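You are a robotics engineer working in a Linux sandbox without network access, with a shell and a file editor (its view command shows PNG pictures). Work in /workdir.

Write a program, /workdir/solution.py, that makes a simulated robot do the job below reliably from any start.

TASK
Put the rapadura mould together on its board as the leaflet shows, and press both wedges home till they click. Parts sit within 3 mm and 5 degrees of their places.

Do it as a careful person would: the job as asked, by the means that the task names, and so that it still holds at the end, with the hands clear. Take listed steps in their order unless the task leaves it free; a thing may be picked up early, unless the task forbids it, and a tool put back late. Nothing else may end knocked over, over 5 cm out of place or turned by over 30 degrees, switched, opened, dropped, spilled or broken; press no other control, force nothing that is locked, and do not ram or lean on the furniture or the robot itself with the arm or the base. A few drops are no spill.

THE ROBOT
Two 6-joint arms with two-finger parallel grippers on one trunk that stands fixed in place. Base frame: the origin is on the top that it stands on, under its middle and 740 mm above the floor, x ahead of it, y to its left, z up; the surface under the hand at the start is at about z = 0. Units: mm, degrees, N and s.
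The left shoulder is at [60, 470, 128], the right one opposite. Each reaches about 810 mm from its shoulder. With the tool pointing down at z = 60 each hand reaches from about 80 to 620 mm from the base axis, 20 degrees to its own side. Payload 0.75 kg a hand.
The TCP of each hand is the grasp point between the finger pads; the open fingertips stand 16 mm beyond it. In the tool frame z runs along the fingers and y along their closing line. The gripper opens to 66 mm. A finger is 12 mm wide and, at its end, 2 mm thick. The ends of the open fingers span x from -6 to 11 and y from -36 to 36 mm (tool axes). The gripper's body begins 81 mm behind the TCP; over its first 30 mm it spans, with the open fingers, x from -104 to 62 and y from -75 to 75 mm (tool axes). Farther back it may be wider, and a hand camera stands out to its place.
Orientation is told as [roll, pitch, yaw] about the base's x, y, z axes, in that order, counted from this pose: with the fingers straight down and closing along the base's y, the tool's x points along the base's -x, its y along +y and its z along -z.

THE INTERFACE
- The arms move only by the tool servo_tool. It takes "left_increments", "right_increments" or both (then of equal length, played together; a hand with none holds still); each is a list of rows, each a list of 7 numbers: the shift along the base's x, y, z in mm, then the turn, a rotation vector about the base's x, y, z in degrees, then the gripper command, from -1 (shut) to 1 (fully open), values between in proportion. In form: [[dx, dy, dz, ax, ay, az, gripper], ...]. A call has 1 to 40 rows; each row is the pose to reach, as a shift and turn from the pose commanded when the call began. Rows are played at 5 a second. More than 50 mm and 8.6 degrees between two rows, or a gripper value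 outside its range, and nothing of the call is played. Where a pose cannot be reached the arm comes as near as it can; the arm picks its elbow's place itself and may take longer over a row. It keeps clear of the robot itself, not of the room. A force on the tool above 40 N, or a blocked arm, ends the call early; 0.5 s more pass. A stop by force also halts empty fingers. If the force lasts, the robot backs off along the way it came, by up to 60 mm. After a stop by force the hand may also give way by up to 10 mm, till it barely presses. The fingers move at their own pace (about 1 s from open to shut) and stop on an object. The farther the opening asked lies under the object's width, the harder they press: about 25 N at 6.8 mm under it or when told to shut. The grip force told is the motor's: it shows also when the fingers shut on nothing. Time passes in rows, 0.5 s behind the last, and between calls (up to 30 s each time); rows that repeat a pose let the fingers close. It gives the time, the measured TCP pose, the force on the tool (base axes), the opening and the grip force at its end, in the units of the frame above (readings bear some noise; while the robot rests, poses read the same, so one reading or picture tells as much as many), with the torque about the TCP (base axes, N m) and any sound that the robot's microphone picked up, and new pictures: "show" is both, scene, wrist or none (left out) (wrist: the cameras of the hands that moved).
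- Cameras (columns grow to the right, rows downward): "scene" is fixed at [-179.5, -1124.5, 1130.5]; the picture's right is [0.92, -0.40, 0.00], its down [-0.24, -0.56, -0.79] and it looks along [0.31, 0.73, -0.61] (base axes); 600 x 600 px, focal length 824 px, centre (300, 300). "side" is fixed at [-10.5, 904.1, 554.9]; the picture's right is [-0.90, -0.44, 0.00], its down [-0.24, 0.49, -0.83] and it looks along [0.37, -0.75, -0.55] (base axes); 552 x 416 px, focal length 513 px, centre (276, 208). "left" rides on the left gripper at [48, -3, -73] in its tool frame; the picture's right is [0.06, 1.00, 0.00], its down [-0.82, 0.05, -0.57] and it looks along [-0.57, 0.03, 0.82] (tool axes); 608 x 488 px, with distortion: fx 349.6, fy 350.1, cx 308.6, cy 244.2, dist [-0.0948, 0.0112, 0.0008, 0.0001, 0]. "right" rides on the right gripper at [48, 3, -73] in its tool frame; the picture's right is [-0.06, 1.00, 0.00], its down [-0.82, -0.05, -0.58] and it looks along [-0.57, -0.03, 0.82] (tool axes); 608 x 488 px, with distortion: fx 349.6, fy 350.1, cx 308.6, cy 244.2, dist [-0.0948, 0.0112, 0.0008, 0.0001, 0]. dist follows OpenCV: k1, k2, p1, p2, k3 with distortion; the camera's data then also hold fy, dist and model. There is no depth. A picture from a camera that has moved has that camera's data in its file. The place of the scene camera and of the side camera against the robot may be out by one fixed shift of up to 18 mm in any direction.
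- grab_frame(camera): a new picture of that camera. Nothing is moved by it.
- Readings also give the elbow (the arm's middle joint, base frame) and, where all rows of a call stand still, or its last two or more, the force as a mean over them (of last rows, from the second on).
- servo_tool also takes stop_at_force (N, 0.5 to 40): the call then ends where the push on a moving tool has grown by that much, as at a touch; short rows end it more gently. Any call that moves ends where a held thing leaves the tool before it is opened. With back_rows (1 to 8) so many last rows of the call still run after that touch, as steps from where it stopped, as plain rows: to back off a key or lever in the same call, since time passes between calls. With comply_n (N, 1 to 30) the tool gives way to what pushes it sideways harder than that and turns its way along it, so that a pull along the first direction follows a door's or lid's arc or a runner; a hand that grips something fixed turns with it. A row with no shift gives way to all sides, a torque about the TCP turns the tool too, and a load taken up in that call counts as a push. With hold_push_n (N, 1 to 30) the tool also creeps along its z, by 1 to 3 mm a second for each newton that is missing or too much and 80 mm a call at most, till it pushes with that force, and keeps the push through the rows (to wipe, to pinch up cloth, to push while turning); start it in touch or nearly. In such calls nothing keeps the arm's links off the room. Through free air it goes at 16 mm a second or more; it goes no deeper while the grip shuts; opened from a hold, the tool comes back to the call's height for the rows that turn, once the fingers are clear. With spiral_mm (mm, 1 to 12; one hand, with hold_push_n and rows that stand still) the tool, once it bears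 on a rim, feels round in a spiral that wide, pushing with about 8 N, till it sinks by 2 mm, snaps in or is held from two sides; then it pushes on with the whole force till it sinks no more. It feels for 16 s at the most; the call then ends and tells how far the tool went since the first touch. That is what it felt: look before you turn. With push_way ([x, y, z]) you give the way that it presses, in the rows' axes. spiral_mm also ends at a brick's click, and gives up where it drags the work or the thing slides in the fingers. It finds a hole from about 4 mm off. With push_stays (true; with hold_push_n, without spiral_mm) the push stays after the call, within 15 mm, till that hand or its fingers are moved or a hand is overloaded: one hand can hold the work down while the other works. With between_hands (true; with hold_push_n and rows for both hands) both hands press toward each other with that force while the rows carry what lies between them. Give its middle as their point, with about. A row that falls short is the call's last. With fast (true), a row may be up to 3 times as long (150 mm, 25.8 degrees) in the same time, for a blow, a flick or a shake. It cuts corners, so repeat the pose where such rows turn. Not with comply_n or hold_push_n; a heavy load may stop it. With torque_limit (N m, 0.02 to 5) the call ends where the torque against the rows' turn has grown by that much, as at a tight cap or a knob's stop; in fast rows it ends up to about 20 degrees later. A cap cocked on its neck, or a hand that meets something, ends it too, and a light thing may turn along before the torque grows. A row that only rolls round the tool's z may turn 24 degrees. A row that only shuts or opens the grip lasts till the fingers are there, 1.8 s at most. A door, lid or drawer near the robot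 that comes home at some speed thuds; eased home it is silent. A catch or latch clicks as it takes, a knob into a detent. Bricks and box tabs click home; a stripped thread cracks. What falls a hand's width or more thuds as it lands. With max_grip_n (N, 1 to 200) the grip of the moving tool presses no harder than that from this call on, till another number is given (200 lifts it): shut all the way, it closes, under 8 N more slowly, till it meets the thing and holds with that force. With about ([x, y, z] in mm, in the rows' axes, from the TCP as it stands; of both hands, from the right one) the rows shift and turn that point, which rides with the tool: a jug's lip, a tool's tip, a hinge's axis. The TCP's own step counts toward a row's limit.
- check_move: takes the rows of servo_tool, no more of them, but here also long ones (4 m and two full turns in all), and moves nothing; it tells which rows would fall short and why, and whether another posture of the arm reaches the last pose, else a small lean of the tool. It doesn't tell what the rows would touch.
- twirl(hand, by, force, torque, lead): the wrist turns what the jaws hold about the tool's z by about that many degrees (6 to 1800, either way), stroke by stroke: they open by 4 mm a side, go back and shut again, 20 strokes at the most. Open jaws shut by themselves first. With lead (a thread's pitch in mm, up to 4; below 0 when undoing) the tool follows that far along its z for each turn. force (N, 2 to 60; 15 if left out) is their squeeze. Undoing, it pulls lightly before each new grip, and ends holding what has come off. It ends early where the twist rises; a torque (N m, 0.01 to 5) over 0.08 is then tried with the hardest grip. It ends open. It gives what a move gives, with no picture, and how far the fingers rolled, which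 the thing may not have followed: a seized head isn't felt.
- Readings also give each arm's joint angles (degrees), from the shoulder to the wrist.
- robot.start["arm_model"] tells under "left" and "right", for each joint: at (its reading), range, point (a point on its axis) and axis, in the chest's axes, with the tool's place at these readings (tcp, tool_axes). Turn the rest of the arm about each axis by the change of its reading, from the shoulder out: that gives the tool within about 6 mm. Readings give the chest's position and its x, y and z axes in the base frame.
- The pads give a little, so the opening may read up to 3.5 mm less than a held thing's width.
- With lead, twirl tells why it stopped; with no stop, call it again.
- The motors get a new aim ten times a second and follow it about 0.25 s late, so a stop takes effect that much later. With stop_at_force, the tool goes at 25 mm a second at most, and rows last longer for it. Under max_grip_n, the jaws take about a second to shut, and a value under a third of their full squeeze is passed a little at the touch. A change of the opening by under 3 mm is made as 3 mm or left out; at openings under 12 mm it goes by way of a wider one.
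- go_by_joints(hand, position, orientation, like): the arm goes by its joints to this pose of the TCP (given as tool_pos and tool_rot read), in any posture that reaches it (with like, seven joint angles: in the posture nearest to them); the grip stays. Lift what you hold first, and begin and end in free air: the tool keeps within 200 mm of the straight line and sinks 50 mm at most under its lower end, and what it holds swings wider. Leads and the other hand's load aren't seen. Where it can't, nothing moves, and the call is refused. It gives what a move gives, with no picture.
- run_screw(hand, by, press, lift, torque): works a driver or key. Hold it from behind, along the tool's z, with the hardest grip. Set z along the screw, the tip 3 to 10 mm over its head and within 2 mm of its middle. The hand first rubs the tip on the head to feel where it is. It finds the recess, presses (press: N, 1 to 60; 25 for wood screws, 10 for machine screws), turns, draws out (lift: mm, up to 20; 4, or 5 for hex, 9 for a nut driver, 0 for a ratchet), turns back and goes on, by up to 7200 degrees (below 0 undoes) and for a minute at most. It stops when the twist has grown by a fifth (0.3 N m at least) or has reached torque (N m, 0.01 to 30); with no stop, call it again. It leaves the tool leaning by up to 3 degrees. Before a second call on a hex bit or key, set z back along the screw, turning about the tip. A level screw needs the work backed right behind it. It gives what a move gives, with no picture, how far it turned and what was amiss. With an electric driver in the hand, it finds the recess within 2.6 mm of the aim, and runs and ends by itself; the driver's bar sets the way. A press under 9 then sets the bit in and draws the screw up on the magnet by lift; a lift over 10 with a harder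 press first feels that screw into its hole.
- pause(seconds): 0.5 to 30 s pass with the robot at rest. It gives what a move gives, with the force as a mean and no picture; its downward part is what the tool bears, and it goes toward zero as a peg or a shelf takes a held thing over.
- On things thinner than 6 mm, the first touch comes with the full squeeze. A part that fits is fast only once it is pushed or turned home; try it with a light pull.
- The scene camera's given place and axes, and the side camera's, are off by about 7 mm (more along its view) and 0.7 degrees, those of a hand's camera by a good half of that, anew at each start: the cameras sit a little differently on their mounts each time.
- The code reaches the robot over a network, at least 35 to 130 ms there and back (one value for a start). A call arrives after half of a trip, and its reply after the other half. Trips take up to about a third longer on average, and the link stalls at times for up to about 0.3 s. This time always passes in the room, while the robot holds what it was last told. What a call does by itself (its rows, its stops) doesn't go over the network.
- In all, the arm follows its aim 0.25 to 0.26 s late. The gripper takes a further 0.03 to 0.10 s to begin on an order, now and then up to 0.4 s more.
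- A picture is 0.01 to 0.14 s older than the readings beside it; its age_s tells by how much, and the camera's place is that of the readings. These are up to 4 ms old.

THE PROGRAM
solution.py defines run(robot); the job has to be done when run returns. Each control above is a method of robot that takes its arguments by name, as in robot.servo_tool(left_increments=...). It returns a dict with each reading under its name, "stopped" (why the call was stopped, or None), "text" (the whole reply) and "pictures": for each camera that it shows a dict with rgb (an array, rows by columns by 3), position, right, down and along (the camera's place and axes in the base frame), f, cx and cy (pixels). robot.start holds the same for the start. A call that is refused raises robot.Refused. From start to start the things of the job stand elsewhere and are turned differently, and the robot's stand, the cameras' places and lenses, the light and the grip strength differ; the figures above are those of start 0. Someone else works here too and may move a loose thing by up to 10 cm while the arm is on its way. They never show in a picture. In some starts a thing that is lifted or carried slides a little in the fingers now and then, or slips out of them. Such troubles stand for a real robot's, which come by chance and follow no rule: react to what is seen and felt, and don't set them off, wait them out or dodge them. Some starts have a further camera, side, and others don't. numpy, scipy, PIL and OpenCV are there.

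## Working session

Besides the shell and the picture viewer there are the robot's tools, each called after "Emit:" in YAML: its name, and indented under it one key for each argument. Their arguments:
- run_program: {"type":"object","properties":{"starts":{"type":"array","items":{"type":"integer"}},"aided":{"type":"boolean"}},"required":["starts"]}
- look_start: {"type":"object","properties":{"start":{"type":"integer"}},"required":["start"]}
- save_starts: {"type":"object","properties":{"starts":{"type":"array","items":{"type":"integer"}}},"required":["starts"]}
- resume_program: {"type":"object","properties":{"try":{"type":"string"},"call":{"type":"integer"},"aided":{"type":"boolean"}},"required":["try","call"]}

Start 0 reads:
t: 0.0
left_tool_pos: [358.1, 317.9, 269.3]
left_tool_rot: [0.4, 0.5, -0.1]
left_wrist_force: [-0.3, 0.2, -0.9]
left_wrist_torque: [0.01, -0.08, 0.02]
left_opening: 65.9
left_gripper_force: 0.1
left_joint angles: [27.1, -3.9, 0.0, 86.7, -0.1, 97.9, 26.9]
left_elbow: [94.8, 452.0, 431.1]
right_tool_pos: [342.9, -88.7, 232.2]
right_tool_rot: [-0.6, 0.5, 0.0]
right_wrist_force: [-0.5, -0.2, -0.2]
right_wrist_torque: [-0.02, -0.02, 0.01]
right_opening: 65.9
right_gripper_force: 0.1
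right_joint angles: [53.4, 25.7, 0.0, 53.0, 0.1, 102.2, 53.4]
right_elbow: [168.9, -323.0, 373.0]
chest position: [-0.1, 0.1, 127.9]
chest axes: [[1.0, -0.0002, 0.0], [0.0002, 1.0, 0.0], [0.0, 0.0, 1.0]]
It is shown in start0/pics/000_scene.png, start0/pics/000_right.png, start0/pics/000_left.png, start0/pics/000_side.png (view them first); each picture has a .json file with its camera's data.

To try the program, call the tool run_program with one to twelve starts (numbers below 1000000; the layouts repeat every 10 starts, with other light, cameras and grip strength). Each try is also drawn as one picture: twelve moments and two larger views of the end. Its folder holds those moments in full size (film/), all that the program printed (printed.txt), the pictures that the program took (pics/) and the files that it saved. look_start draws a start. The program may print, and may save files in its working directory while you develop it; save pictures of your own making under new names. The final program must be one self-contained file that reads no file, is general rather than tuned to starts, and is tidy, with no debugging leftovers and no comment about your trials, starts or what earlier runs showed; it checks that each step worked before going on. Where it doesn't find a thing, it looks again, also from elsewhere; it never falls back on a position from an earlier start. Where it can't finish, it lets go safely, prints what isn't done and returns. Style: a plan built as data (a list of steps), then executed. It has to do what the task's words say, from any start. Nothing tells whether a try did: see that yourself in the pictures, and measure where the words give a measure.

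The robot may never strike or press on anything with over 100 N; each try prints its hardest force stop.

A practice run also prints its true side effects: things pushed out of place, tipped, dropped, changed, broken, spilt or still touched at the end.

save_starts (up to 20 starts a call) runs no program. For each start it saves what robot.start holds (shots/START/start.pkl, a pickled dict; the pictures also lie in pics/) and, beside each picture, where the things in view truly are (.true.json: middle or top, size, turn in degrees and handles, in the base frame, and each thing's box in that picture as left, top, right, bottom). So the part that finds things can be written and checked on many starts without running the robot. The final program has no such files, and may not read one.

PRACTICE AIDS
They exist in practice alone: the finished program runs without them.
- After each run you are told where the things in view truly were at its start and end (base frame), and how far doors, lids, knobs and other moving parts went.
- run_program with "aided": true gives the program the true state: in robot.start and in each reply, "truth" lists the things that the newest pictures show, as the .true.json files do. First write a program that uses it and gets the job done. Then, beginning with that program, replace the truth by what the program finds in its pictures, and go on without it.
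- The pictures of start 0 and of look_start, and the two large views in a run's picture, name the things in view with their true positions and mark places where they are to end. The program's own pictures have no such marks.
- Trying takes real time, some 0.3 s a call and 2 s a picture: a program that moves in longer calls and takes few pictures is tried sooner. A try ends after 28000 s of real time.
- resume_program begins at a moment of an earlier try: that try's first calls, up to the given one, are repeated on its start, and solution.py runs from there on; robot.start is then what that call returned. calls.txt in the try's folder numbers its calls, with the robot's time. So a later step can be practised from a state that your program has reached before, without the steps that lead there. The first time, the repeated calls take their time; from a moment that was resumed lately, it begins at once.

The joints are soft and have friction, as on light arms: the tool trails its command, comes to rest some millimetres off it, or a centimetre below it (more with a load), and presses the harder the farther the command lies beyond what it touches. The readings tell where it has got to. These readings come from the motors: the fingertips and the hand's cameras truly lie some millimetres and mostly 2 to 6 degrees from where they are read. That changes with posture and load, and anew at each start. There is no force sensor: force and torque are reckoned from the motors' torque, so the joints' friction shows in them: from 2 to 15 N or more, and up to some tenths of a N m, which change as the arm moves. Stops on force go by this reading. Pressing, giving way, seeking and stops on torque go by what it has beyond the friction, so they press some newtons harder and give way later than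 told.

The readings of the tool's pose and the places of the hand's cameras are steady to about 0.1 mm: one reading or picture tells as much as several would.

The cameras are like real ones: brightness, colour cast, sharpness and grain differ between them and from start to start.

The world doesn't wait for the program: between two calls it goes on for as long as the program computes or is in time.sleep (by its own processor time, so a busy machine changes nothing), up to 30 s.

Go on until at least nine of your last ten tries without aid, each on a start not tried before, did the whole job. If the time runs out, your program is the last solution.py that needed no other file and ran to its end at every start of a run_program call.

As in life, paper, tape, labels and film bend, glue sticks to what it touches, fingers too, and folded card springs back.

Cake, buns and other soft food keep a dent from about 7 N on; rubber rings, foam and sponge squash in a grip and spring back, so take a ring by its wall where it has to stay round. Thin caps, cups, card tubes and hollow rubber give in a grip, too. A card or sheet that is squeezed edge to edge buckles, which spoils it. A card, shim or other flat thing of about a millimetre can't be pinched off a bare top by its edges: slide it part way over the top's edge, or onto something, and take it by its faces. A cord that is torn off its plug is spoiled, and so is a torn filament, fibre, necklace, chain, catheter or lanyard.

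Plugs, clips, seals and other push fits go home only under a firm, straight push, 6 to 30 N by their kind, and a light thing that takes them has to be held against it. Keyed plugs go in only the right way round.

```bash
cd /workdir; ls -laR . | head -50; cat start0/pics/*.json; nproc; free -g; python3 -c "import cv2, scipy, numpy; print(cv2.__version__, scipy.__version__, numpy.__version__)"; pip list 2>/dev/null
```

```text
.:
total 16
drwxr-xr-x  4 agent agent 4096 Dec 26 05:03 .
drwxr-xr-x 22 root  root  4096 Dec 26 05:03 ..
drwxr-xr-x  2 agent agent 4096 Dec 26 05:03 pics
drwxr-xr-x  3 agent agent 4096 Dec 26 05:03 start0

./pics:
total 8
drwxr-xr-x 2 agent agent 4096 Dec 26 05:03 .
drwxr-xr-x 4 agent agent 4096 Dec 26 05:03 ..

./start0:
total 12
drwxr-xr-x 3 agent agent 4096 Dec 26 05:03 .
drwxr-xr-x 4 agent agent 4096 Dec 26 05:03 ..
drwxr-xr-x 2 agent agent 4096 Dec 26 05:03 pics

./start0/pics:
total 1804
drwxr-xr-x 2 agent agent   4096 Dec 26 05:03 .
drwxr-xr-x 3 agent agent   4096 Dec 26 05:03 ..
-rw-r--r-- 1 agent agent    273 Jan  1  1970 000_left.json
-rw-r--r-- 1 agent agent 449129 Jan  1  1970 000_left.png
-rw-r--r-- 1 agent agent    275 Jan  1  1970 000_right.json
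-rw-r--r-- 1 agent agent 338530 Jan  1  1970 000_right.png
-rw-r--r-- 1 agent agent    199 Jan  1  1970 000_scene.json
-rw-r--r-- 1 agent agent 656756 Jan  1  1970 000_scene.png
-rw-r--r-- 1 agent agent    196 Jan  1  1970 000_side.json
-rw-r--r-- 1 agent agent 371374 Jan  1  1970 000_side.png
{"position": [311.2, 314.9, 341.8], "right": [-0.0578, 0.9983, 0.0062], "down": [0.8226, 0.0441, 0.5668], "along": [0.5656, 0.0379, -0.8238], "f": 349.6, "cx": 308.6, "cy": 244.2, "fy": 350.1, "dist": [-0.0948, 0.0112, 0.0008, 0.0001, 0], "model": "radial", "age_s": 0.037}{"position": [296.0, -85.2, 305.3], "right": [0.0598, 0.9982, -0.0122], "down": [0.8224, -0.0423, 0.5673], "along": [0.5658, -0.0439, -0.8234], "f": 349.6, "cx": 308.6, "cy": 244.2, "fy": 350.1, "dist": [-0.0948, 0.0112, 0.0008, 0.0001, 0], "model": "radial", "age_s": 0.022}{"position": [-179.5, -1124.5, 1130.5], "right": [0.9184, -0.3956, 0.0], "down": [-0.2427, -0.5636, -0.7896], "along": [0.3124, 0.7252, -0.6136], "f": 824.2, "cx": 300.0, "cy": 300.0, "age_s": 0.029}{"position": [-10.5, 904.1, 554.9], "right": [-0.8975, -0.4409, 0.0], "down": [-0.2428, 0.4942, -0.8347], "along": [0.3681, -0.7492, -0.5506], "f": 513.4, "cx": 276.0, "cy": 208.0, "age_s": 0.032}2
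               total        used        free      shared  buff/cache   available
Mem:               3           0           3           0           0           3
Swap:              0           0           0
4.12.0 1.16.1 2.3.5
```

View /workdir/start0/pics/000_scene.png

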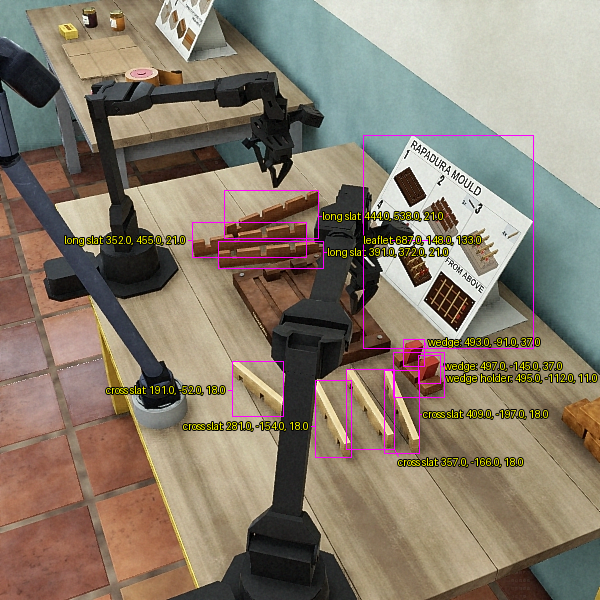

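View /workdir/start0/pics/000_right.png

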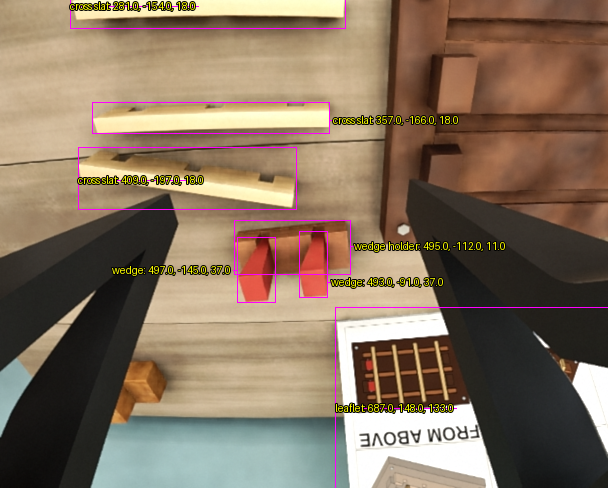

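View /workdir/start0/pics/000_left.png

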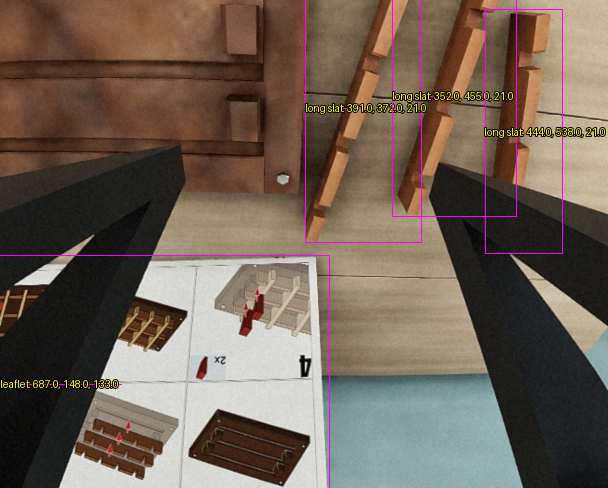

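View /workdir/start0/pics/000_side.png

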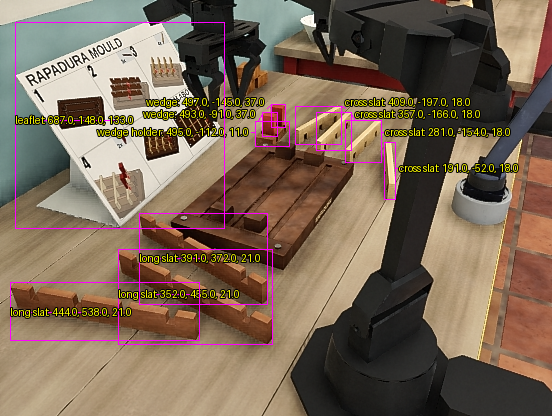

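Emit:
save_starts:
  starts: [0,1,2,3,4,5,6,7,8,9,10,11,12,13,14,15,16,17,18,19]

```text
shots/0: start.pkl, pics/000_scene.true.json, pics/000_right.true.json, pics/000_left.true.json, pics/000_side.true.json
shots/1: start.pkl, pics/000_scene.true.json, pics/000_right.true.json, pics/000_left.true.json, pics/000_side.true.json
shots/2: start.pkl, pics/000_scene.true.json, pics/000_right.true.json, pics/000_left.true.json, pics/000_side.true.json
shots/3: start.pkl, pics/000_scene.true.json, pics/000_right.true.json, pics/000_left.true.json, pics/000_side.true.json
shots/4: start.pkl, pics/000_scene.true.json, pics/000_right.true.json, pics/000_left.true.json, pics/000_side.true.json
shots/5: start.pkl, pics/000_scene.true.json, pics/000_right.true.json, pics/000_left.true.json, pics/000_side.true.json
shots/6: start.pkl, pics/000_scene.true.json, pics/000_right.true.json, pics/000_left.true.json, pics/000_side.true.json
shots/7: start.pkl, pics/000_scene.true.json, pics/000_right.true.json, pics/000_left.true.json, pics/000_side.true.json
shots/8: start.pkl, pics/000_scene.true.json, pics/000_right.true.json, pics/000_left.true.json, pics/000_side.true.json
shots/9: start.pkl, pics/000_scene.true.json, pics/000_right.true.json, pics/000_left.true.json, pics/000_side.true.json
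shots/10: start.pkl, pics/000_scene.true.json, pics/000_right.true.json, pics/000_left.true.json, pics/000_side.true.json
shots/11: start.pkl, pics/000_scene.true.json, pics/000_right.true.json, pics/000_left.true.json, pics/000_side.true.json
shots/12: start.pkl, pics/000_scene.true.json, pics/000_right.true.json, pics/000_left.true.json, pics/000_side.true.json
shots/13: start.pkl, pics/000_scene.true.json, pics/000_right.true.json, pics/000_left.true.json, pics/000_side.true.json
shots/14: start.pkl, pics/000_scene.true.json, pics/000_right.true.json, pics/000_left.true.json, pics/000_side.true.json
shots/15: start.pkl, pics/000_scene.true.json, pics/000_right.true.json, pics/000_left.true.json, pics/000_side.true.json
shots/16: start.pkl, pics/000_scene.true.json, pics/000_right.true.json, pics/000_left.true.json, pics/000_side.true.json
shots/17: start.pkl, pics/000_scene.true.json, pics/000_right.true.json, pics/000_left.true.json, pics/000_side.true.json
shots/18: start.pkl, pics/000_scene.true.json, pics/000_right.true.json, pics/000_left.true.json, pics/000_side.true.json
shots/19: start.pkl, pics/000_scene.true.json, pics/000_right.true.json, pics/000_left.true.json, pics/000_side.true.json
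```

```bash
cd /workdir; ls shots/0 shots/0/pics shots/1/pics; cat shots/0/pics/000_scene.true.json; echo; python3 -c "
import pickle
s=pickle.load(open('shots/0/start.pkl','rb'))
for k,v in s.items():
    if k=='pictures':
        for c,p in v.items(): print(c,{a:(b if a!='rgb' else b.shape) for a,b in p.items()})
    else: print(k,v)
"
```

```text
shots/0:
pics
start.pkl

shots/0/pics:
000_left.json
000_left.png
000_left.true.json
000_right.json
000_right.png
000_right.true.json
000_scene.json
000_scene.png
000_scene.true.json
000_side.json
000_side.png
000_side.true.json

shots/1/pics:
000_left.json
000_left.png
000_left.true.json
000_right.json
000_right.png
000_right.true.json
000_scene.json
000_scene.png
000_scene.true.json
000_side.json
000_side.png
000_side.true.json
{"time_s": 0.0, "things": [{"name": "long slat", "centre": [391.0, 372.0, 21.0], "size": [280.0, 12.0, 41.0], "yaw": -13.0, "tilt": 0, "foot_top_z": [0.0, 41.0], "box": [218, 241, 323, 268]}, {"name": "long slat", "centre": [352.0, 455.0, 21.0], "size": [280.0, 12.0, 41.0], "yaw": -6.0, "tilt": 0, "foot_top_z": [0.0, 41.0], "box": [192, 222, 306, 257]}, {"name": "long slat", "centre": [444.0, 538.0, 21.0], "size": [280.0, 12.0, 41.0], "yaw": 13.0, "tilt": 0, "foot_top_z": [0.0, 41.0], "box": [224, 190, 318, 238]}, {"name": "cross slat", "centre": [191.0, -52.0, 18.0], "size": [184.0, 12.0, 36.0], "yaw": -72.0, "tilt": 0, "foot_top_z": [0.0, 36.0], "box": [232, 361, 283, 416]}, {"name": "cross slat", "centre": [281.0, -154.0, 18.0], "size": [184.0, 12.0, 36.0], "yaw": -94.0, "tilt": 0, "foot_top_z": [0.0, 36.0], "box": [315, 380, 351, 457]}, {"name": "cross slat", "centre": [357.0, -166.0, 18.0], "size": [184.0, 12.0, 36.0], "yaw": -92.0, "tilt": 0, "foot_top_z": [0.0, 36.0], "box": [346, 369, 394,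 449]}, {"name": "cross slat", "centre": [409.0, -197.0, 18.0], "size": [184.0, 12.0, 36.0], "yaw": -102.0, "tilt": 0, "foot_top_z": [0.0, 36.0], "box": [384, 370, 419, 453]}, {"name": "wedge", "centre": [493.0, -91.0, 37.0], "size": [21.0, 30.0, 62.0], "yaw": -86.0, "tilt": 2, "foot_top_z": [6.0, 68.0], "box": [403, 339, 424, 366]}, {"name": "wedge", "centre": [497.0, -145.0, 37.0], "size": [21.0, 30.0, 62.0], "yaw": -86.0, "tilt": 2, "foot_top_z": [6.0, 68.0], "box": [418, 355, 440, 383]}, {"name": "wedge holder", "centre": [495.0, -112.0, 11.0], "size": [110.0, 44.0, 22.0], "yaw": -86.0, "tilt": 0, "foot_top_z": [0.0, 22.0], "box": [393, 352, 444, 397]}, {"name": "leaflet", "centre": [687.0, 148.0, 133.0], "size": [420.0, 193.0, 265.0], "yaw": -86.0, "tilt": 0, "foot_top_z": [0.0, 265.0], "box": [363, 135, 533, 348]}]}
stopped None
text t: 0.0
left_tool_pos: [358.1, 317.9, 269.3]
left_tool_rot: [0.4, 0.5, -0.1]
left_wrist_force: [-0.3, 0.2, -0.9]
left_wrist_torque: [0.01, -0.08, 0.02]
left_opening: 65.9
left_gripper_force: 0.1
left_joint angles: [27.1, -3.9, 0.0, 86.7, -0.1, 97.9, 26.9]
left_elbow: [94.8, 452.0, 431.1]
right_tool_pos: [342.9, -88.7, 232.2]
right_tool_rot: [-0.6, 0.5, 0.0]
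right_wrist_force: [-0.5, -0.2, -0.2]
right_wrist_torque: [-0.02, -0.02, 0.01]
right_opening: 65.9
right_gripper_force: 0.1
right_joint angles: [53.4, 25.7, 0.0, 53.0, 0.1, 102.2, 53.4]
right_elbow: [168.9, -323.0, 373.0]
chest position: [-0.1, 0.1, 127.9]
chest axes: [[1.0, -0.0002, 0.0], [0.0002, 1.0, 0.0], [0.0, 0.0, 1.0]]
t 0.0
left_tool_pos [358.1, 317.9, 269.3]
left_tool_rot [0.4, 0.5, -0.1]
left_wrist_force [-0.3, 0.2, -0.9]
left_wrist_torque [0.01, -0.08, 0.02]
left_opening 65.9
left_gripper_force 0.1
left_joint angles [27.1, -3.9, 0.0, 86.7, -0.1, 97.9, 26.9]
left_elbow [94.8, 452.0, 431.1]
right_tool_pos [342.9, -88.7, 232.2]
right_tool_rot [-0.6, 0.5, 0.0]
right_wrist_force [-0.5, -0.2, -0.2]
right_wrist_torque [-0.02, -0.02, 0.01]
right_opening 65.9
right_gripper_force 0.1
right_joint angles [53.4, 25.7, 0.0, 53.0, 0.1, 102.2, 53.4]
right_elbow [168.9, -323.0, 373.0]
chest position [-0.1, 0.1, 127.9]
chest axes [[1.0, -0.0002, 0.0], [0.0002, 1.0, 0.0], [0.0, 0.0, 1.0]]
scene {'position': array([ -179.5, -1124.5,  1130.5]), 'right': array([ 0.9184, -0.3956,  0.    ]), 'down': array([-0.2427, -0.5636, -0.7896]), 'along': array([ 0.3124,  0.7252, -0.6136]), 'f': 824.2, 'cx': 300.0, 'cy': 300.0, 'age_s': 0.029, 'rgb': (600, 600, 3)}
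right {'position': array([296. , -85.2, 305.3]), 'right': array([ 0.0598,  0.9982, -0.0122]), 'down': array([ 0.8224, -0.0423,  0.5673]), 'along': array([ 0.5658, -0.0439, -0.8234]), 'f': 349.6, 'cx': 308.6, 'cy': 244.2, 'fy': 350.1, 'dist': array([-0.0948,  0.0112,  0.0008,  0.0001,  0.    ]), 'model': 'radial', 'age_s': 0.022, 'rgb': (488, 608, 3)}
left {'position': array([311.2, 314.9, 341.8]), 'right': array([-0.0578,  0.9983,  0.0062]), 'down': array([0.8226, 0.0441, 0.5668]), 'along': array([ 0.5656,  0.0379, -0.8238]), 'f': 349.6, 'cx': 308.6, 'cy': 244.2, 'fy': 350.1, 'dist': array([-0.0948,  0.0112,  0.0008,  0.0001,  0.    ]), 'model': 'radial', 'age_s': 0.037, 'rgb': (488, 608, 3)}
side {'position': array([-10.5, 904.1, 554.9]), 'right': array([-0.8975, -0.4409,  0.    ]), 'down': array([-0.2428,  0.4942, -0.8347]), 'along': array([ 0.3681, -0.7492, -0.5506]), 'f': 513.4, 'cx': 276.0, 'cy': 208.0, 'age_s': 0.032, 'rgb': (416, 552, 3)}
arm_model {'left': {'at': [27.08, -3.87, 0.0, 86.68, -0.06, 97.86, 26.93], 'range': [[-175.0, 175.0], [-104.0, 70.0], [0.0, 0.0], [2.0, 178.0], [-175.0, 175.0], [-105.0, 126.0], [-175.0, 175.0]], 'point': [[60.0, 470.0, -48.0], [60.0, 470.0, 0.0], [60.0, 470.0, 0.0], [94.9, 452.2, 303.4], [271.5, 361.8, 328.4], [359.9, 316.7, 340.9], [358.8, 317.3, 236.2]], 'axis': [[0.0, 0.0, -1.0], [0.4553, 0.8903, 0.0], [0.0, 0.0, 0.0], [0.4553, 0.8903, 0.0], [-0.8833, 0.4517, -0.1252], [0.4552, 0.8904, 0.001], [0.01, -0.0062, 0.9999]], 'slides': [False, False, False, False, False, False, False], 'tcp': [358.0, 317.9, 141.2], 'tool_axes': [[-1.0, 0.0017, 0.0092], [0.0018, 1.0, 0.0062], [-0.0092, 0.0062, -0.9999]]}, 'right': {'at': [53.41, 25.65, 0.0, 52.97, 0.05, 102.21, 53.36], 'range': [[-175.0, 175.0], [-104.0, 70.0], [0.0, 0.0], [2.0, 178.0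], [-175.0, 175.0], [-105.0, 126.0], [-175.0, 175.0]], 'point': [[60.0, -470.0, -48.0], [60.0, -470.0, 0.0], [60.0, -470.0, 0.0], [169.4, -322.6, 244.7], [286.3, -165.2, 284.1], [344.7, -86.5, 303.9], [343.7, -87.6, 199.1]], 'axis': [[0.0, 0.0, 1.0], [-0.803, 0.596, 0.0], [0.0, 0.0, 0.0], [-0.803, 0.596, 0.0], [0.5843, 0.7872, 0.1973], [-0.8031, 0.5959, 0.0009], [-0.0093, -0.0111, -0.9999]], 'slides': [False, False, False, False, False, False, False], 'tcp': [342.9, -88.7, 104.1], 'tool_axes': [[-1.0, -0.0003, 0.0085], [-0.0004, 0.9999, -0.0111], [-0.0085, -0.0111, -0.9999]]}}
```

```bash
cd /workdir; mkdir -p v; python3 -c "
from PIL import Image
import os
for k in range(2):
    im=Image.new('RGB',(1800,1200))
    for i in range(6):
        s=k*6+i
        im.paste(Image.open(f'shots/{s}/pics/000_scene.png'),((i%3)*600,(i//3)*600))
    im.save(f'v/scene{k}.png')
im=Image.open('shots/0/pics/000_scene.png').crop((350,120,550,350)).resize((1000,1150),Image.LANCZOS); im.save('v/leaf.png')
"
python3 -c "
import json,glob
for s in range(20):
    d={}
    print(s, sorted(x.split('_')[1] for x in glob.glob(f'shots/{s}/pics/*.png')))
    seen=set()
    for f in glob.glob(f'shots/{s}/pics/*.true.json'):
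        for t in json.load(open(f))['things']:
            seen.add((t['name'],tuple(t['centre']),t['yaw'],tuple(t['size']),t['tilt']))
    for x in sorted(seen): print('   ',x)
" | head -170
```

```text
0 ['left.png', 'right.png', 'scene.png', 'side.png']
    ('cross slat', (191.0, -52.0, 18.0), -72.0, (184.0, 12.0, 36.0), 0)
    ('cross slat', (281.0, -154.0, 18.0), -94.0, (184.0, 12.0, 36.0), 0)
    ('cross slat', (357.0, -166.0, 18.0), -92.0, (184.0, 12.0, 36.0), 0)
    ('cross slat', (409.0, -197.0, 18.0), -102.0, (184.0, 12.0, 36.0), 0)
    ('leaflet', (687.0, 148.0, 133.0), -86.0, (420.0, 193.0, 265.0), 0)
    ('long slat', (352.0, 455.0, 21.0), -6.0, (280.0, 12.0, 41.0), 0)
    ('long slat', (391.0, 372.0, 21.0), -13.0, (280.0, 12.0, 41.0), 0)
    ('long slat', (444.0, 538.0, 21.0), 13.0, (280.0, 12.0, 41.0), 0)
    ('wedge', (493.0, -91.0, 37.0), -86.0, (21.0, 30.0, 62.0), 2)
    ('wedge', (497.0, -145.0, 37.0), -86.0, (21.0, 30.0, 62.0), 2)
    ('wedge holder', (495.0, -112.0, 11.0), -86.0, (110.0, 44.0, 22.0), 0)
1 ['left.png', 'right.png', 'scene.png', 'side.png']
    ('cross slat', (172.0, -160.0, 18.0), -122.0, (184.0, 12.0, 36.0), 0)
    ('cross slat', (311.0, -138.0, 18.0), -108.0, (184.0, 12.0, 36.0), 0)
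    ('cross slat', (403.0, -197.0, 18.0), -91.0, (184.0, 12.0, 36.0), 0)
    ('cross slat', (434.0, -160.0, 18.0), -90.0, (184.0, 12.0, 36.0), 0)
    ('leaflet', (665.0, 135.0, 133.0), -87.0, (420.0, 193.0, 265.0), 0)
    ('long slat', (348.0, 397.0, 21.0), 1.0, (280.0, 12.0, 41.0), 0)
    ('long slat', (351.0, 469.0, 21.0), 1.0, (280.0, 12.0, 41.0), 0)
    ('long slat', (453.0, 532.0, 21.0), -6.0, (280.0, 12.0, 41.0), 0)
    ('wedge', (502.0, -146.0, 37.0), -61.0, (21.0, 30.0, 62.0), 2)
    ('wedge', (528.0, -194.0, 37.0), -61.0, (21.0, 30.0, 62.0), 2)
    ('wedge holder', (512.0, -165.0, 11.0), -61.0, (110.0, 44.0, 22.0), 0)
2 ['left.png', 'right.png', 'scene.png', 'side.png']
    ('cross slat', (165.0, -191.0, 18.0), -91.0, (184.0, 12.0, 36.0), 0)
    ('cross slat', (253.0, -165.0, 18.0), -103.0, (184.0, 12.0, 36.0), 0)
    ('cross slat', (316.0, -138.0, 18.0), -87.0, (184.0, 12.0, 36.0), 0)
    ('cross slat', (429.0, -132.0, 18.0), -81.0, (184.0, 12.0, 36.0), 0)
    ('leaflet', (620.0, 141.0, 133.0), -93.0, (420.0, 193.0, 265.0), 0)
    ('long slat', (341.0, 362.0, 21.0), 3.0, (280.0, 12.0, 41.0), 0)
    ('long slat', (402.0, 539.0, 21.0), -9.0, (280.0, 12.0, 41.0), 0)
    ('long slat', (455.0, 434.0, 21.0), -13.0, (280.0, 12.0, 41.0), 0)
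    ('wedge', (503.0, -185.0, 37.0), -94.0, (21.0, 30.0, 62.0), 2)
    ('wedge', (507.0, -131.0, 37.0), -94.0, (21.0, 30.0, 62.0), 2)
    ('wedge holder', (505.0, -153.0, 11.0), -94.0, (110.0, 44.0, 22.0), 0)
3 ['left.png', 'right.png', 'scene.png', 'side.png']
    ('cross slat', (211.0, -189.0, 18.0), -114.0, (184.0, 12.0, 36.0), 0)
    ('cross slat', (337.0, -159.0, 18.0), -80.0, (184.0, 12.0, 36.0), 0)
    ('cross slat', (409.0, -191.0, 18.0), -91.0, (184.0, 12.0, 36.0), 0)
    ('cross slat', (461.0, -138.0, 18.0), -87.0, (184.0, 12.0, 36.0), 0)
    ('leaflet', (694.0, 76.0, 133.0), -95.0, (420.0, 193.0, 265.0), 0)
    ('long slat', (328.0, 348.0, 21.0), -1.0, (280.0, 12.0, 41.0), 0)
    ('long slat', (437.0, 539.0, 21.0), 10.0, (280.0, 12.0, 41.0), 0)
    ('long slat', (459.0, 423.0, 21.0), 8.0, (280.0, 12.0, 41.0), 0)
    ('wedge', (512.0, -90.0, 37.0), -99.0, (21.0, 30.0, 62.0), 2)
    ('wedge', (520.0, -37.0, 37.0), -99.0, (21.0, 30.0, 62.0), 2)
    ('wedge holder', (517.0, -58.0, 11.0), -99.0, (110.0, 44.0, 22.0), 0)
4 ['left.png', 'right.png', 'scene.png', 'side.png']
    ('cross slat', (99.0, -71.0, 18.0), -92.0, (184.0, 12.0, 36.0), 0)
    ('cross slat', (168.0, -96.0, 18.0), -71.0, (184.0, 12.0, 36.0), 0)
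    ('cross slat', (273.0, -154.0, 18.0), -85.0, (184.0, 12.0, 36.0), 0)
    ('cross slat', (392.0, -194.0, 18.0), -72.0, (184.0, 12.0, 36.0), 0)
    ('leaflet', (638.0, 197.0, 133.0), -93.0, (420.0, 193.0, 265.0), 0)
    ('long slat', (328.0, 357.0, 21.0), 5.0, (280.0, 12.0, 41.0), 0)
    ('long slat', (341.0, 544.0, 21.0), 11.0, (280.0, 12.0, 41.0), 0)
    ('long slat', (376.0, 453.0, 21.0), 2.0, (280.0, 12.0, 41.0), 0)
    ('wedge', (454.0, -59.0, 37.0), -108.0, (21.0, 30.0, 62.0), 2)
    ('wedge', (471.0, -8.0, 37.0), -108.0, (21.0, 30.0, 62.0), 2)
    ('wedge holder', (465.0, -28.0, 11.0), -108.0, (110.0, 44.0, 22.0), 0)
5 ['left.png', 'right.png', 'scene.png', 'side.png']
    ('cross slat', (113.0, -142.0, 18.0), -90.0, (184.0, 12.0, 36.0), 0)
    ('cross slat', (191.0, -143.0, 18.0), -83.0, (184.0, 12.0, 36.0), 0)
    ('cross slat', (242.0, -133.0, 18.0), -88.0, (184.0, 12.0, 36.0), 0)
    ('cross slat', (294.0, -141.0, 18.0), -80.0, (184.0, 12.0, 36.0), 0)
    ('leaflet', (657.0, 151.0, 133.0), -92.0, (420.0, 193.0, 265.0), 0)
    ('long slat', (322.0, 376.0, 21.0), -14.0, (280.0, 12.0, 41.0), 0)
    ('long slat', (393.0, 523.0, 21.0), -2.0, (280.0, 12.0, 41.0), 0)
    ('long slat', (395.0, 465.0, 21.0), -1.0, (280.0, 12.0, 41.0), 0)
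    ('wedge', (461.0, -145.0, 37.0), -92.0, (21.0, 30.0, 62.0), 2)
    ('wedge', (463.0, -91.0, 37.0), -92.0, (21.0, 30.0, 62.0), 2)
    ('wedge holder', (462.0, -113.0, 11.0), -92.0, (110.0, 44.0, 22.0), 0)
6 ['left.png', 'right.png', 'scene.png', 'side.png']
    ('cross slat', (131.0, -106.0, 18.0), -128.0, (184.0, 12.0, 36.0), 0)
    ('cross slat', (225.0, -160.0, 18.0), -95.0, (184.0, 12.0, 36.0), 0)
    ('cross slat', (281.0, -155.0, 18.0), -87.0, (184.0, 12.0, 36.0), 0)
    ('cross slat', (440.0, -170.0, 18.0), -85.0, (184.0, 12.0, 36.0), 0)
    ('leaflet', (637.0, 172.0, 133.0), -94.0, (420.0, 193.0, 265.0), 0)
    ('long slat', (354.0, 375.0, 21.0), 3.0, (280.0, 12.0, 41.0), 0)
    ('long slat', (358.0, 521.0, 21.0), -13.0, (280.0, 12.0, 41.0), 0)
    ('long slat', (374.0, 442.0, 21.0), -1.0, (280.0, 12.0, 41.0), 0)
    ('wedge', (524.0, -148.0, 37.0), -126.0, (21.0, 30.0, 62.0), 2)
    ('wedge', (555.0, -104.0, 37.0), -126.0, (21.0, 30.0, 62.0), 2)
    ('wedge holder', (543.0, -122.0, 11.0), -126.0, (110.0, 44.0, 22.0), 0)
7 ['left.png', 'right.png', 'scene.png', 'side.png']
    ('cross slat', (170.0, -33.0, 18.0), -81.0, (184.0, 12.0, 36.0), 0)
    ('cross slat', (258.0, -138.0, 18.0), -81.0, (184.0, 12.0, 36.0), 0)
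    ('cross slat', (333.0, -135.0, 18.0), -91.0, (184.0, 12.0, 36.0), 0)
    ('cross slat', (400.0, -141.0, 18.0), -78.0, (184.0, 12.0, 36.0), 0)
    ('leaflet', (618.0, 242.0, 133.0), -94.0, (420.0, 193.0, 265.0), 0)
    ('long slat', (310.0, 434.0, 21.0), -3.0, (280.0, 12.0, 41.0), 0)
    ('long slat', (331.0, 375.0, 21.0), 0.0, (280.0, 12.0, 41.0), 0)
    ('long slat', (357.0, 512.0, 21.0), 11.0, (280.0, 12.0, 41.0), 0)
    ('rapadura block', (655.0, -420.0, 17.0), -93.0, (57.0, 53.0, 34.0), 0)
    ('rapadura block', (658.0, -385.0, 51.0), -82.0, (57.0, 53.0, 34.0), 0)
    ('rapadura block', (660.0, -350.0, 17.0), -86.0, (57.0, 53.0, 34.0), 0)
    ('wedge', (471.0, -104.0, 37.0), -109.0, (21.0, 30.0, 62.0), 2)
    ('wedge', (488.0, -53.0, 37.0), -109.0, (21.0, 30.0, 62.0), 2)
    ('wedge holder', (481.0, -73.0, 11.0), -109.0, (110.0, 44.0, 22.0), 0)
8 ['left.png', 'right.png', 'scene.png', 'side.png']
    ('cross slat', (113.0, -137.0, 18.0), -103.0, (184.0, 12.0, 36.0), 0)
    ('cross slat', (181.0, -157.0, 18.0), -100.0, (184.0, 12.0, 36.0), 0)
    ('cross slat', (268.0, -139.0, 18.0), -70.0, (184.0, 12.0, 36.0), 0)
    ('cross slat', (395.0, -161.0, 18.0), -60.0, (184.0, 12.0, 36.0), 0)
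    ('leaflet', (622.0, 192.0, 133.0), -91.0, (420.0, 193.0, 265.0), 0)
    ('long slat', (311.0, 364.0, 21.0), 6.0, (280.0, 12.0, 41.0), 0)
    ('long slat', (337.0, 478.0, 21.0), 3.0, (280.0, 12.0, 41.0), 0)
    ('long slat', (341.0, 437.0, 21.0), 0.0, (280.0, 12.0, 41.0), 0)
    ('wedge', (523.0, -151.0, 37.0), -91.0, (21.0, 30.0, 62.0), 2)
    ('wedge', (524.0, -97.0, 37.0), -91.0, (21.0, 30.0, 62.0), 2)
    ('wedge holder', (523.0, -118.0, 11.0), -91.0, (110.0, 44.0, 22.0), 0)
9 ['left.png', 'right.png', 'scene.png', 'side.png']
    ('cross slat', (127.0, -67.0, 18.0), -72.0, (184.0, 12.0, 36.0), 0)
    ('cross slat', (212.0, -152.0, 18.0), -88.0, (184.0, 12.0, 36.0), 0)
    ('cross slat', (253.0, -155.0, 18.0), -88.0, (184.0, 12.0, 36.0), 0)
    ('cross slat', (468.0, -107.0, 18.0), -110.0, (184.0, 12.0, 36.0), 0)
    ('leaflet', (626.0, 218.0, 133.0), -85.0, (420.0, 193.0, 265.0), 0)
    ('long slat', (309.0, 433.0, 21.0), -11.0, (280.0, 12.0, 41.0), 0)
    ('long slat', (345.0, 361.0, 21.0), -4.0, (280.0, 12.0, 41.0), 0)
    ('long slat', (400.0, 531.0, 21.0), -3.0, (280.0, 12.0, 41.0), 0)
    ('rapadura block', (655.0, -420.0, 17.0), -93.0, (57.0, 53.0, 34.0), 0)
    ('rapadura block', (658.0, -385.0, 51.0), -82.0, (57.0, 53.0, 34.0), 0)
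    ('rapadura block', (660.0, -350.0, 17.0), -86.0, (57.0, 53.0, 34.0), 0)
    ('wedge', (550.0, -64.0, 37.0), -83.0, (21.0, 30.0, 62.0), 2)
    ('wedge', (557.0, -117.0, 37.0), -83.0, (21.0, 30.0, 62.0), 2)
10 ['left.png', 'right.png', 'scene.png', 'side.png']
    ('cross slat', (191.0, -52.0, 18.0), -72.0, (184.0, 12.0, 36.0), 0)
    ('cross slat', (281.0, -154.0, 18.0), -94.0, (184.0, 12.0, 36.0), 0)
    ('cross slat', (357.0, -166.0, 18.0), -92.0, (184.0, 12.0, 36.0), 0)
    ('cross slat', (409.0, -197.0, 18.0), -102.0, (184.0, 12.0, 36.0), 0)
    ('leaflet', (687.0, 148.0, 133.0), -86.0, (420.0, 193.0, 265.0), 0)
    ('long slat', (352.0, 455.0, 21.0), -6.0, (280.0, 12.0, 41.0), 0)
    ('long slat', (391.0, 372.0, 21.0), -13.0, (280.0, 12.0, 41.0), 0)
    ('long slat', (444.0, 538.0, 21.0), 13.0, (280.0, 12.0, 41.0), 0)
    ('wedge', (493.0, -91.0, 37.0), -86.0, (21.0, 30.0, 62.0), 2)
    ('wedge', (497.0, -145.0, 37.0), -86.0, (21.0, 30.0, 62.0), 2)
    ('wedge holder', (495.0, -112.0, 11.0), -86.0, (110.0, 44.0, 22.0), 0)
11 ['left.png', 'right.png', 'scene.png', 'side.png']
    ('cross slat', (172.0, -160.0, 18.0), -122.0, (184.0, 12.0, 36.0), 0)
    ('cross slat', (311.0, -138.0, 18.0), -108.0, (184.0, 12.0, 36.0), 0)
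    ('cross slat', (403.0, -197.0, 18.0), -91.0, (184.0, 12.0, 36.0), 0)
    ('cross slat', (434.0, -160.0, 18.0), -90.0, (184.0, 12.0, 36.0), 0)
    ('leaflet', (665.0, 135.0, 133.0), -87.0, (420.0, 193.0, 265.0), 0)
    ('long slat', (348.0, 397.0, 21.0), 1.0, (280.0, 12.0, 41.0), 0)
    ('long slat', (351.0, 469.0, 21.0), 1.0, (280.0, 12.0, 41.0), 0)
    ('long slat', (453.0, 532.0, 21.0), -6.0, (280.0, 12.0, 41.0), 0)
    ('wedge', (502.0, -146.0, 37.0), -61.0, (21.0, 30.0, 62.0), 2)
    ('wedge', (528.0, -193.0, 37.0), -61.0, (21.0, 30.0, 62.0), 2)
    ('wedge holder', (512.0, -165.0, 11.0), -61.0, (110.0, 44.0, 22.0), 0)
12 ['left.png', 'right.png', 'scene.png', 'side.png']
    ('cross slat', (165.0, -191.0, 18.0), -91.0, (184.0, 12.0, 36.0), 0)
    ('cross slat', (253.0, -165.0, 18.0), -103.0, (184.0, 12.0, 36.0), 0)
    ('cross slat', (316.0, -138.0, 18.0), -87.0, (184.0, 12.0, 36.0), 0)
    ('cross slat', (429.0, -132.0, 18.0), -81.0, (184.0, 12.0, 36.0), 0)
    ('leaflet', (620.0, 141.0, 133.0), -93.0, (420.0, 193.0, 265.0), 0)
    ('long slat', (341.0, 362.0, 21.0), 3.0, (280.0, 12.0, 41.0), 0)
    ('long slat', (402.0, 539.0, 21.0), -9.0, (280.0, 12.0, 41.0), 0)
    ('long slat', (455.0, 434.0, 21.0), -13.0, (280.0, 12.0, 41.0), 0)
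    ('wedge', (503.0, -185.0, 37.0), -94.0, (21.0, 30.0, 62.0), 2)
    ('wedge', (507.0, -131.0, 37.0), -94.0, (21.0, 30.0, 62.0), 2)
    ('wedge holder', (505.0, -153.0, 11.0), -94.0, (110.0, 44.0, 22.0), 0)
13 ['left.png', 'right.png', 'scene.png', 'side.png']
    ('cross slat', (211.0, -189.0, 18.0), -114.0, (184.0, 12.0, 36.0), 0)
    ('cross slat', (337.0, -159.0, 18.0), -80.0, (184.0, 12.0, 36.0), 0)
    ('cross slat', (409.0, -191.0, 18.0), -91.0, (184.0, 12.0, 36.0), 0)
    ('cross slat', (461.0, -138.0, 18.0), -87.0, (184.0, 12.0, 36.0), 0)
    ('leaflet', (694.0, 76.0, 133.0), -95.0, (420.0, 193.0, 265.0), 0)
    ('long slat', (328.0, 348.0, 21.0), -1.0, (280.0, 12.0, 41.0), 0)
    ('long slat', (437.0, 539.0, 21.0), 10.0, (280.0, 12.0, 41.0), 0)
    ('long slat', (459.0, 423.0, 21.0), 8.0, (280.0, 12.0, 41.0), 0)Exception ignored on flushing sys.stdout:
BrokenPipeError: [Errno 32] Broken pipe
```

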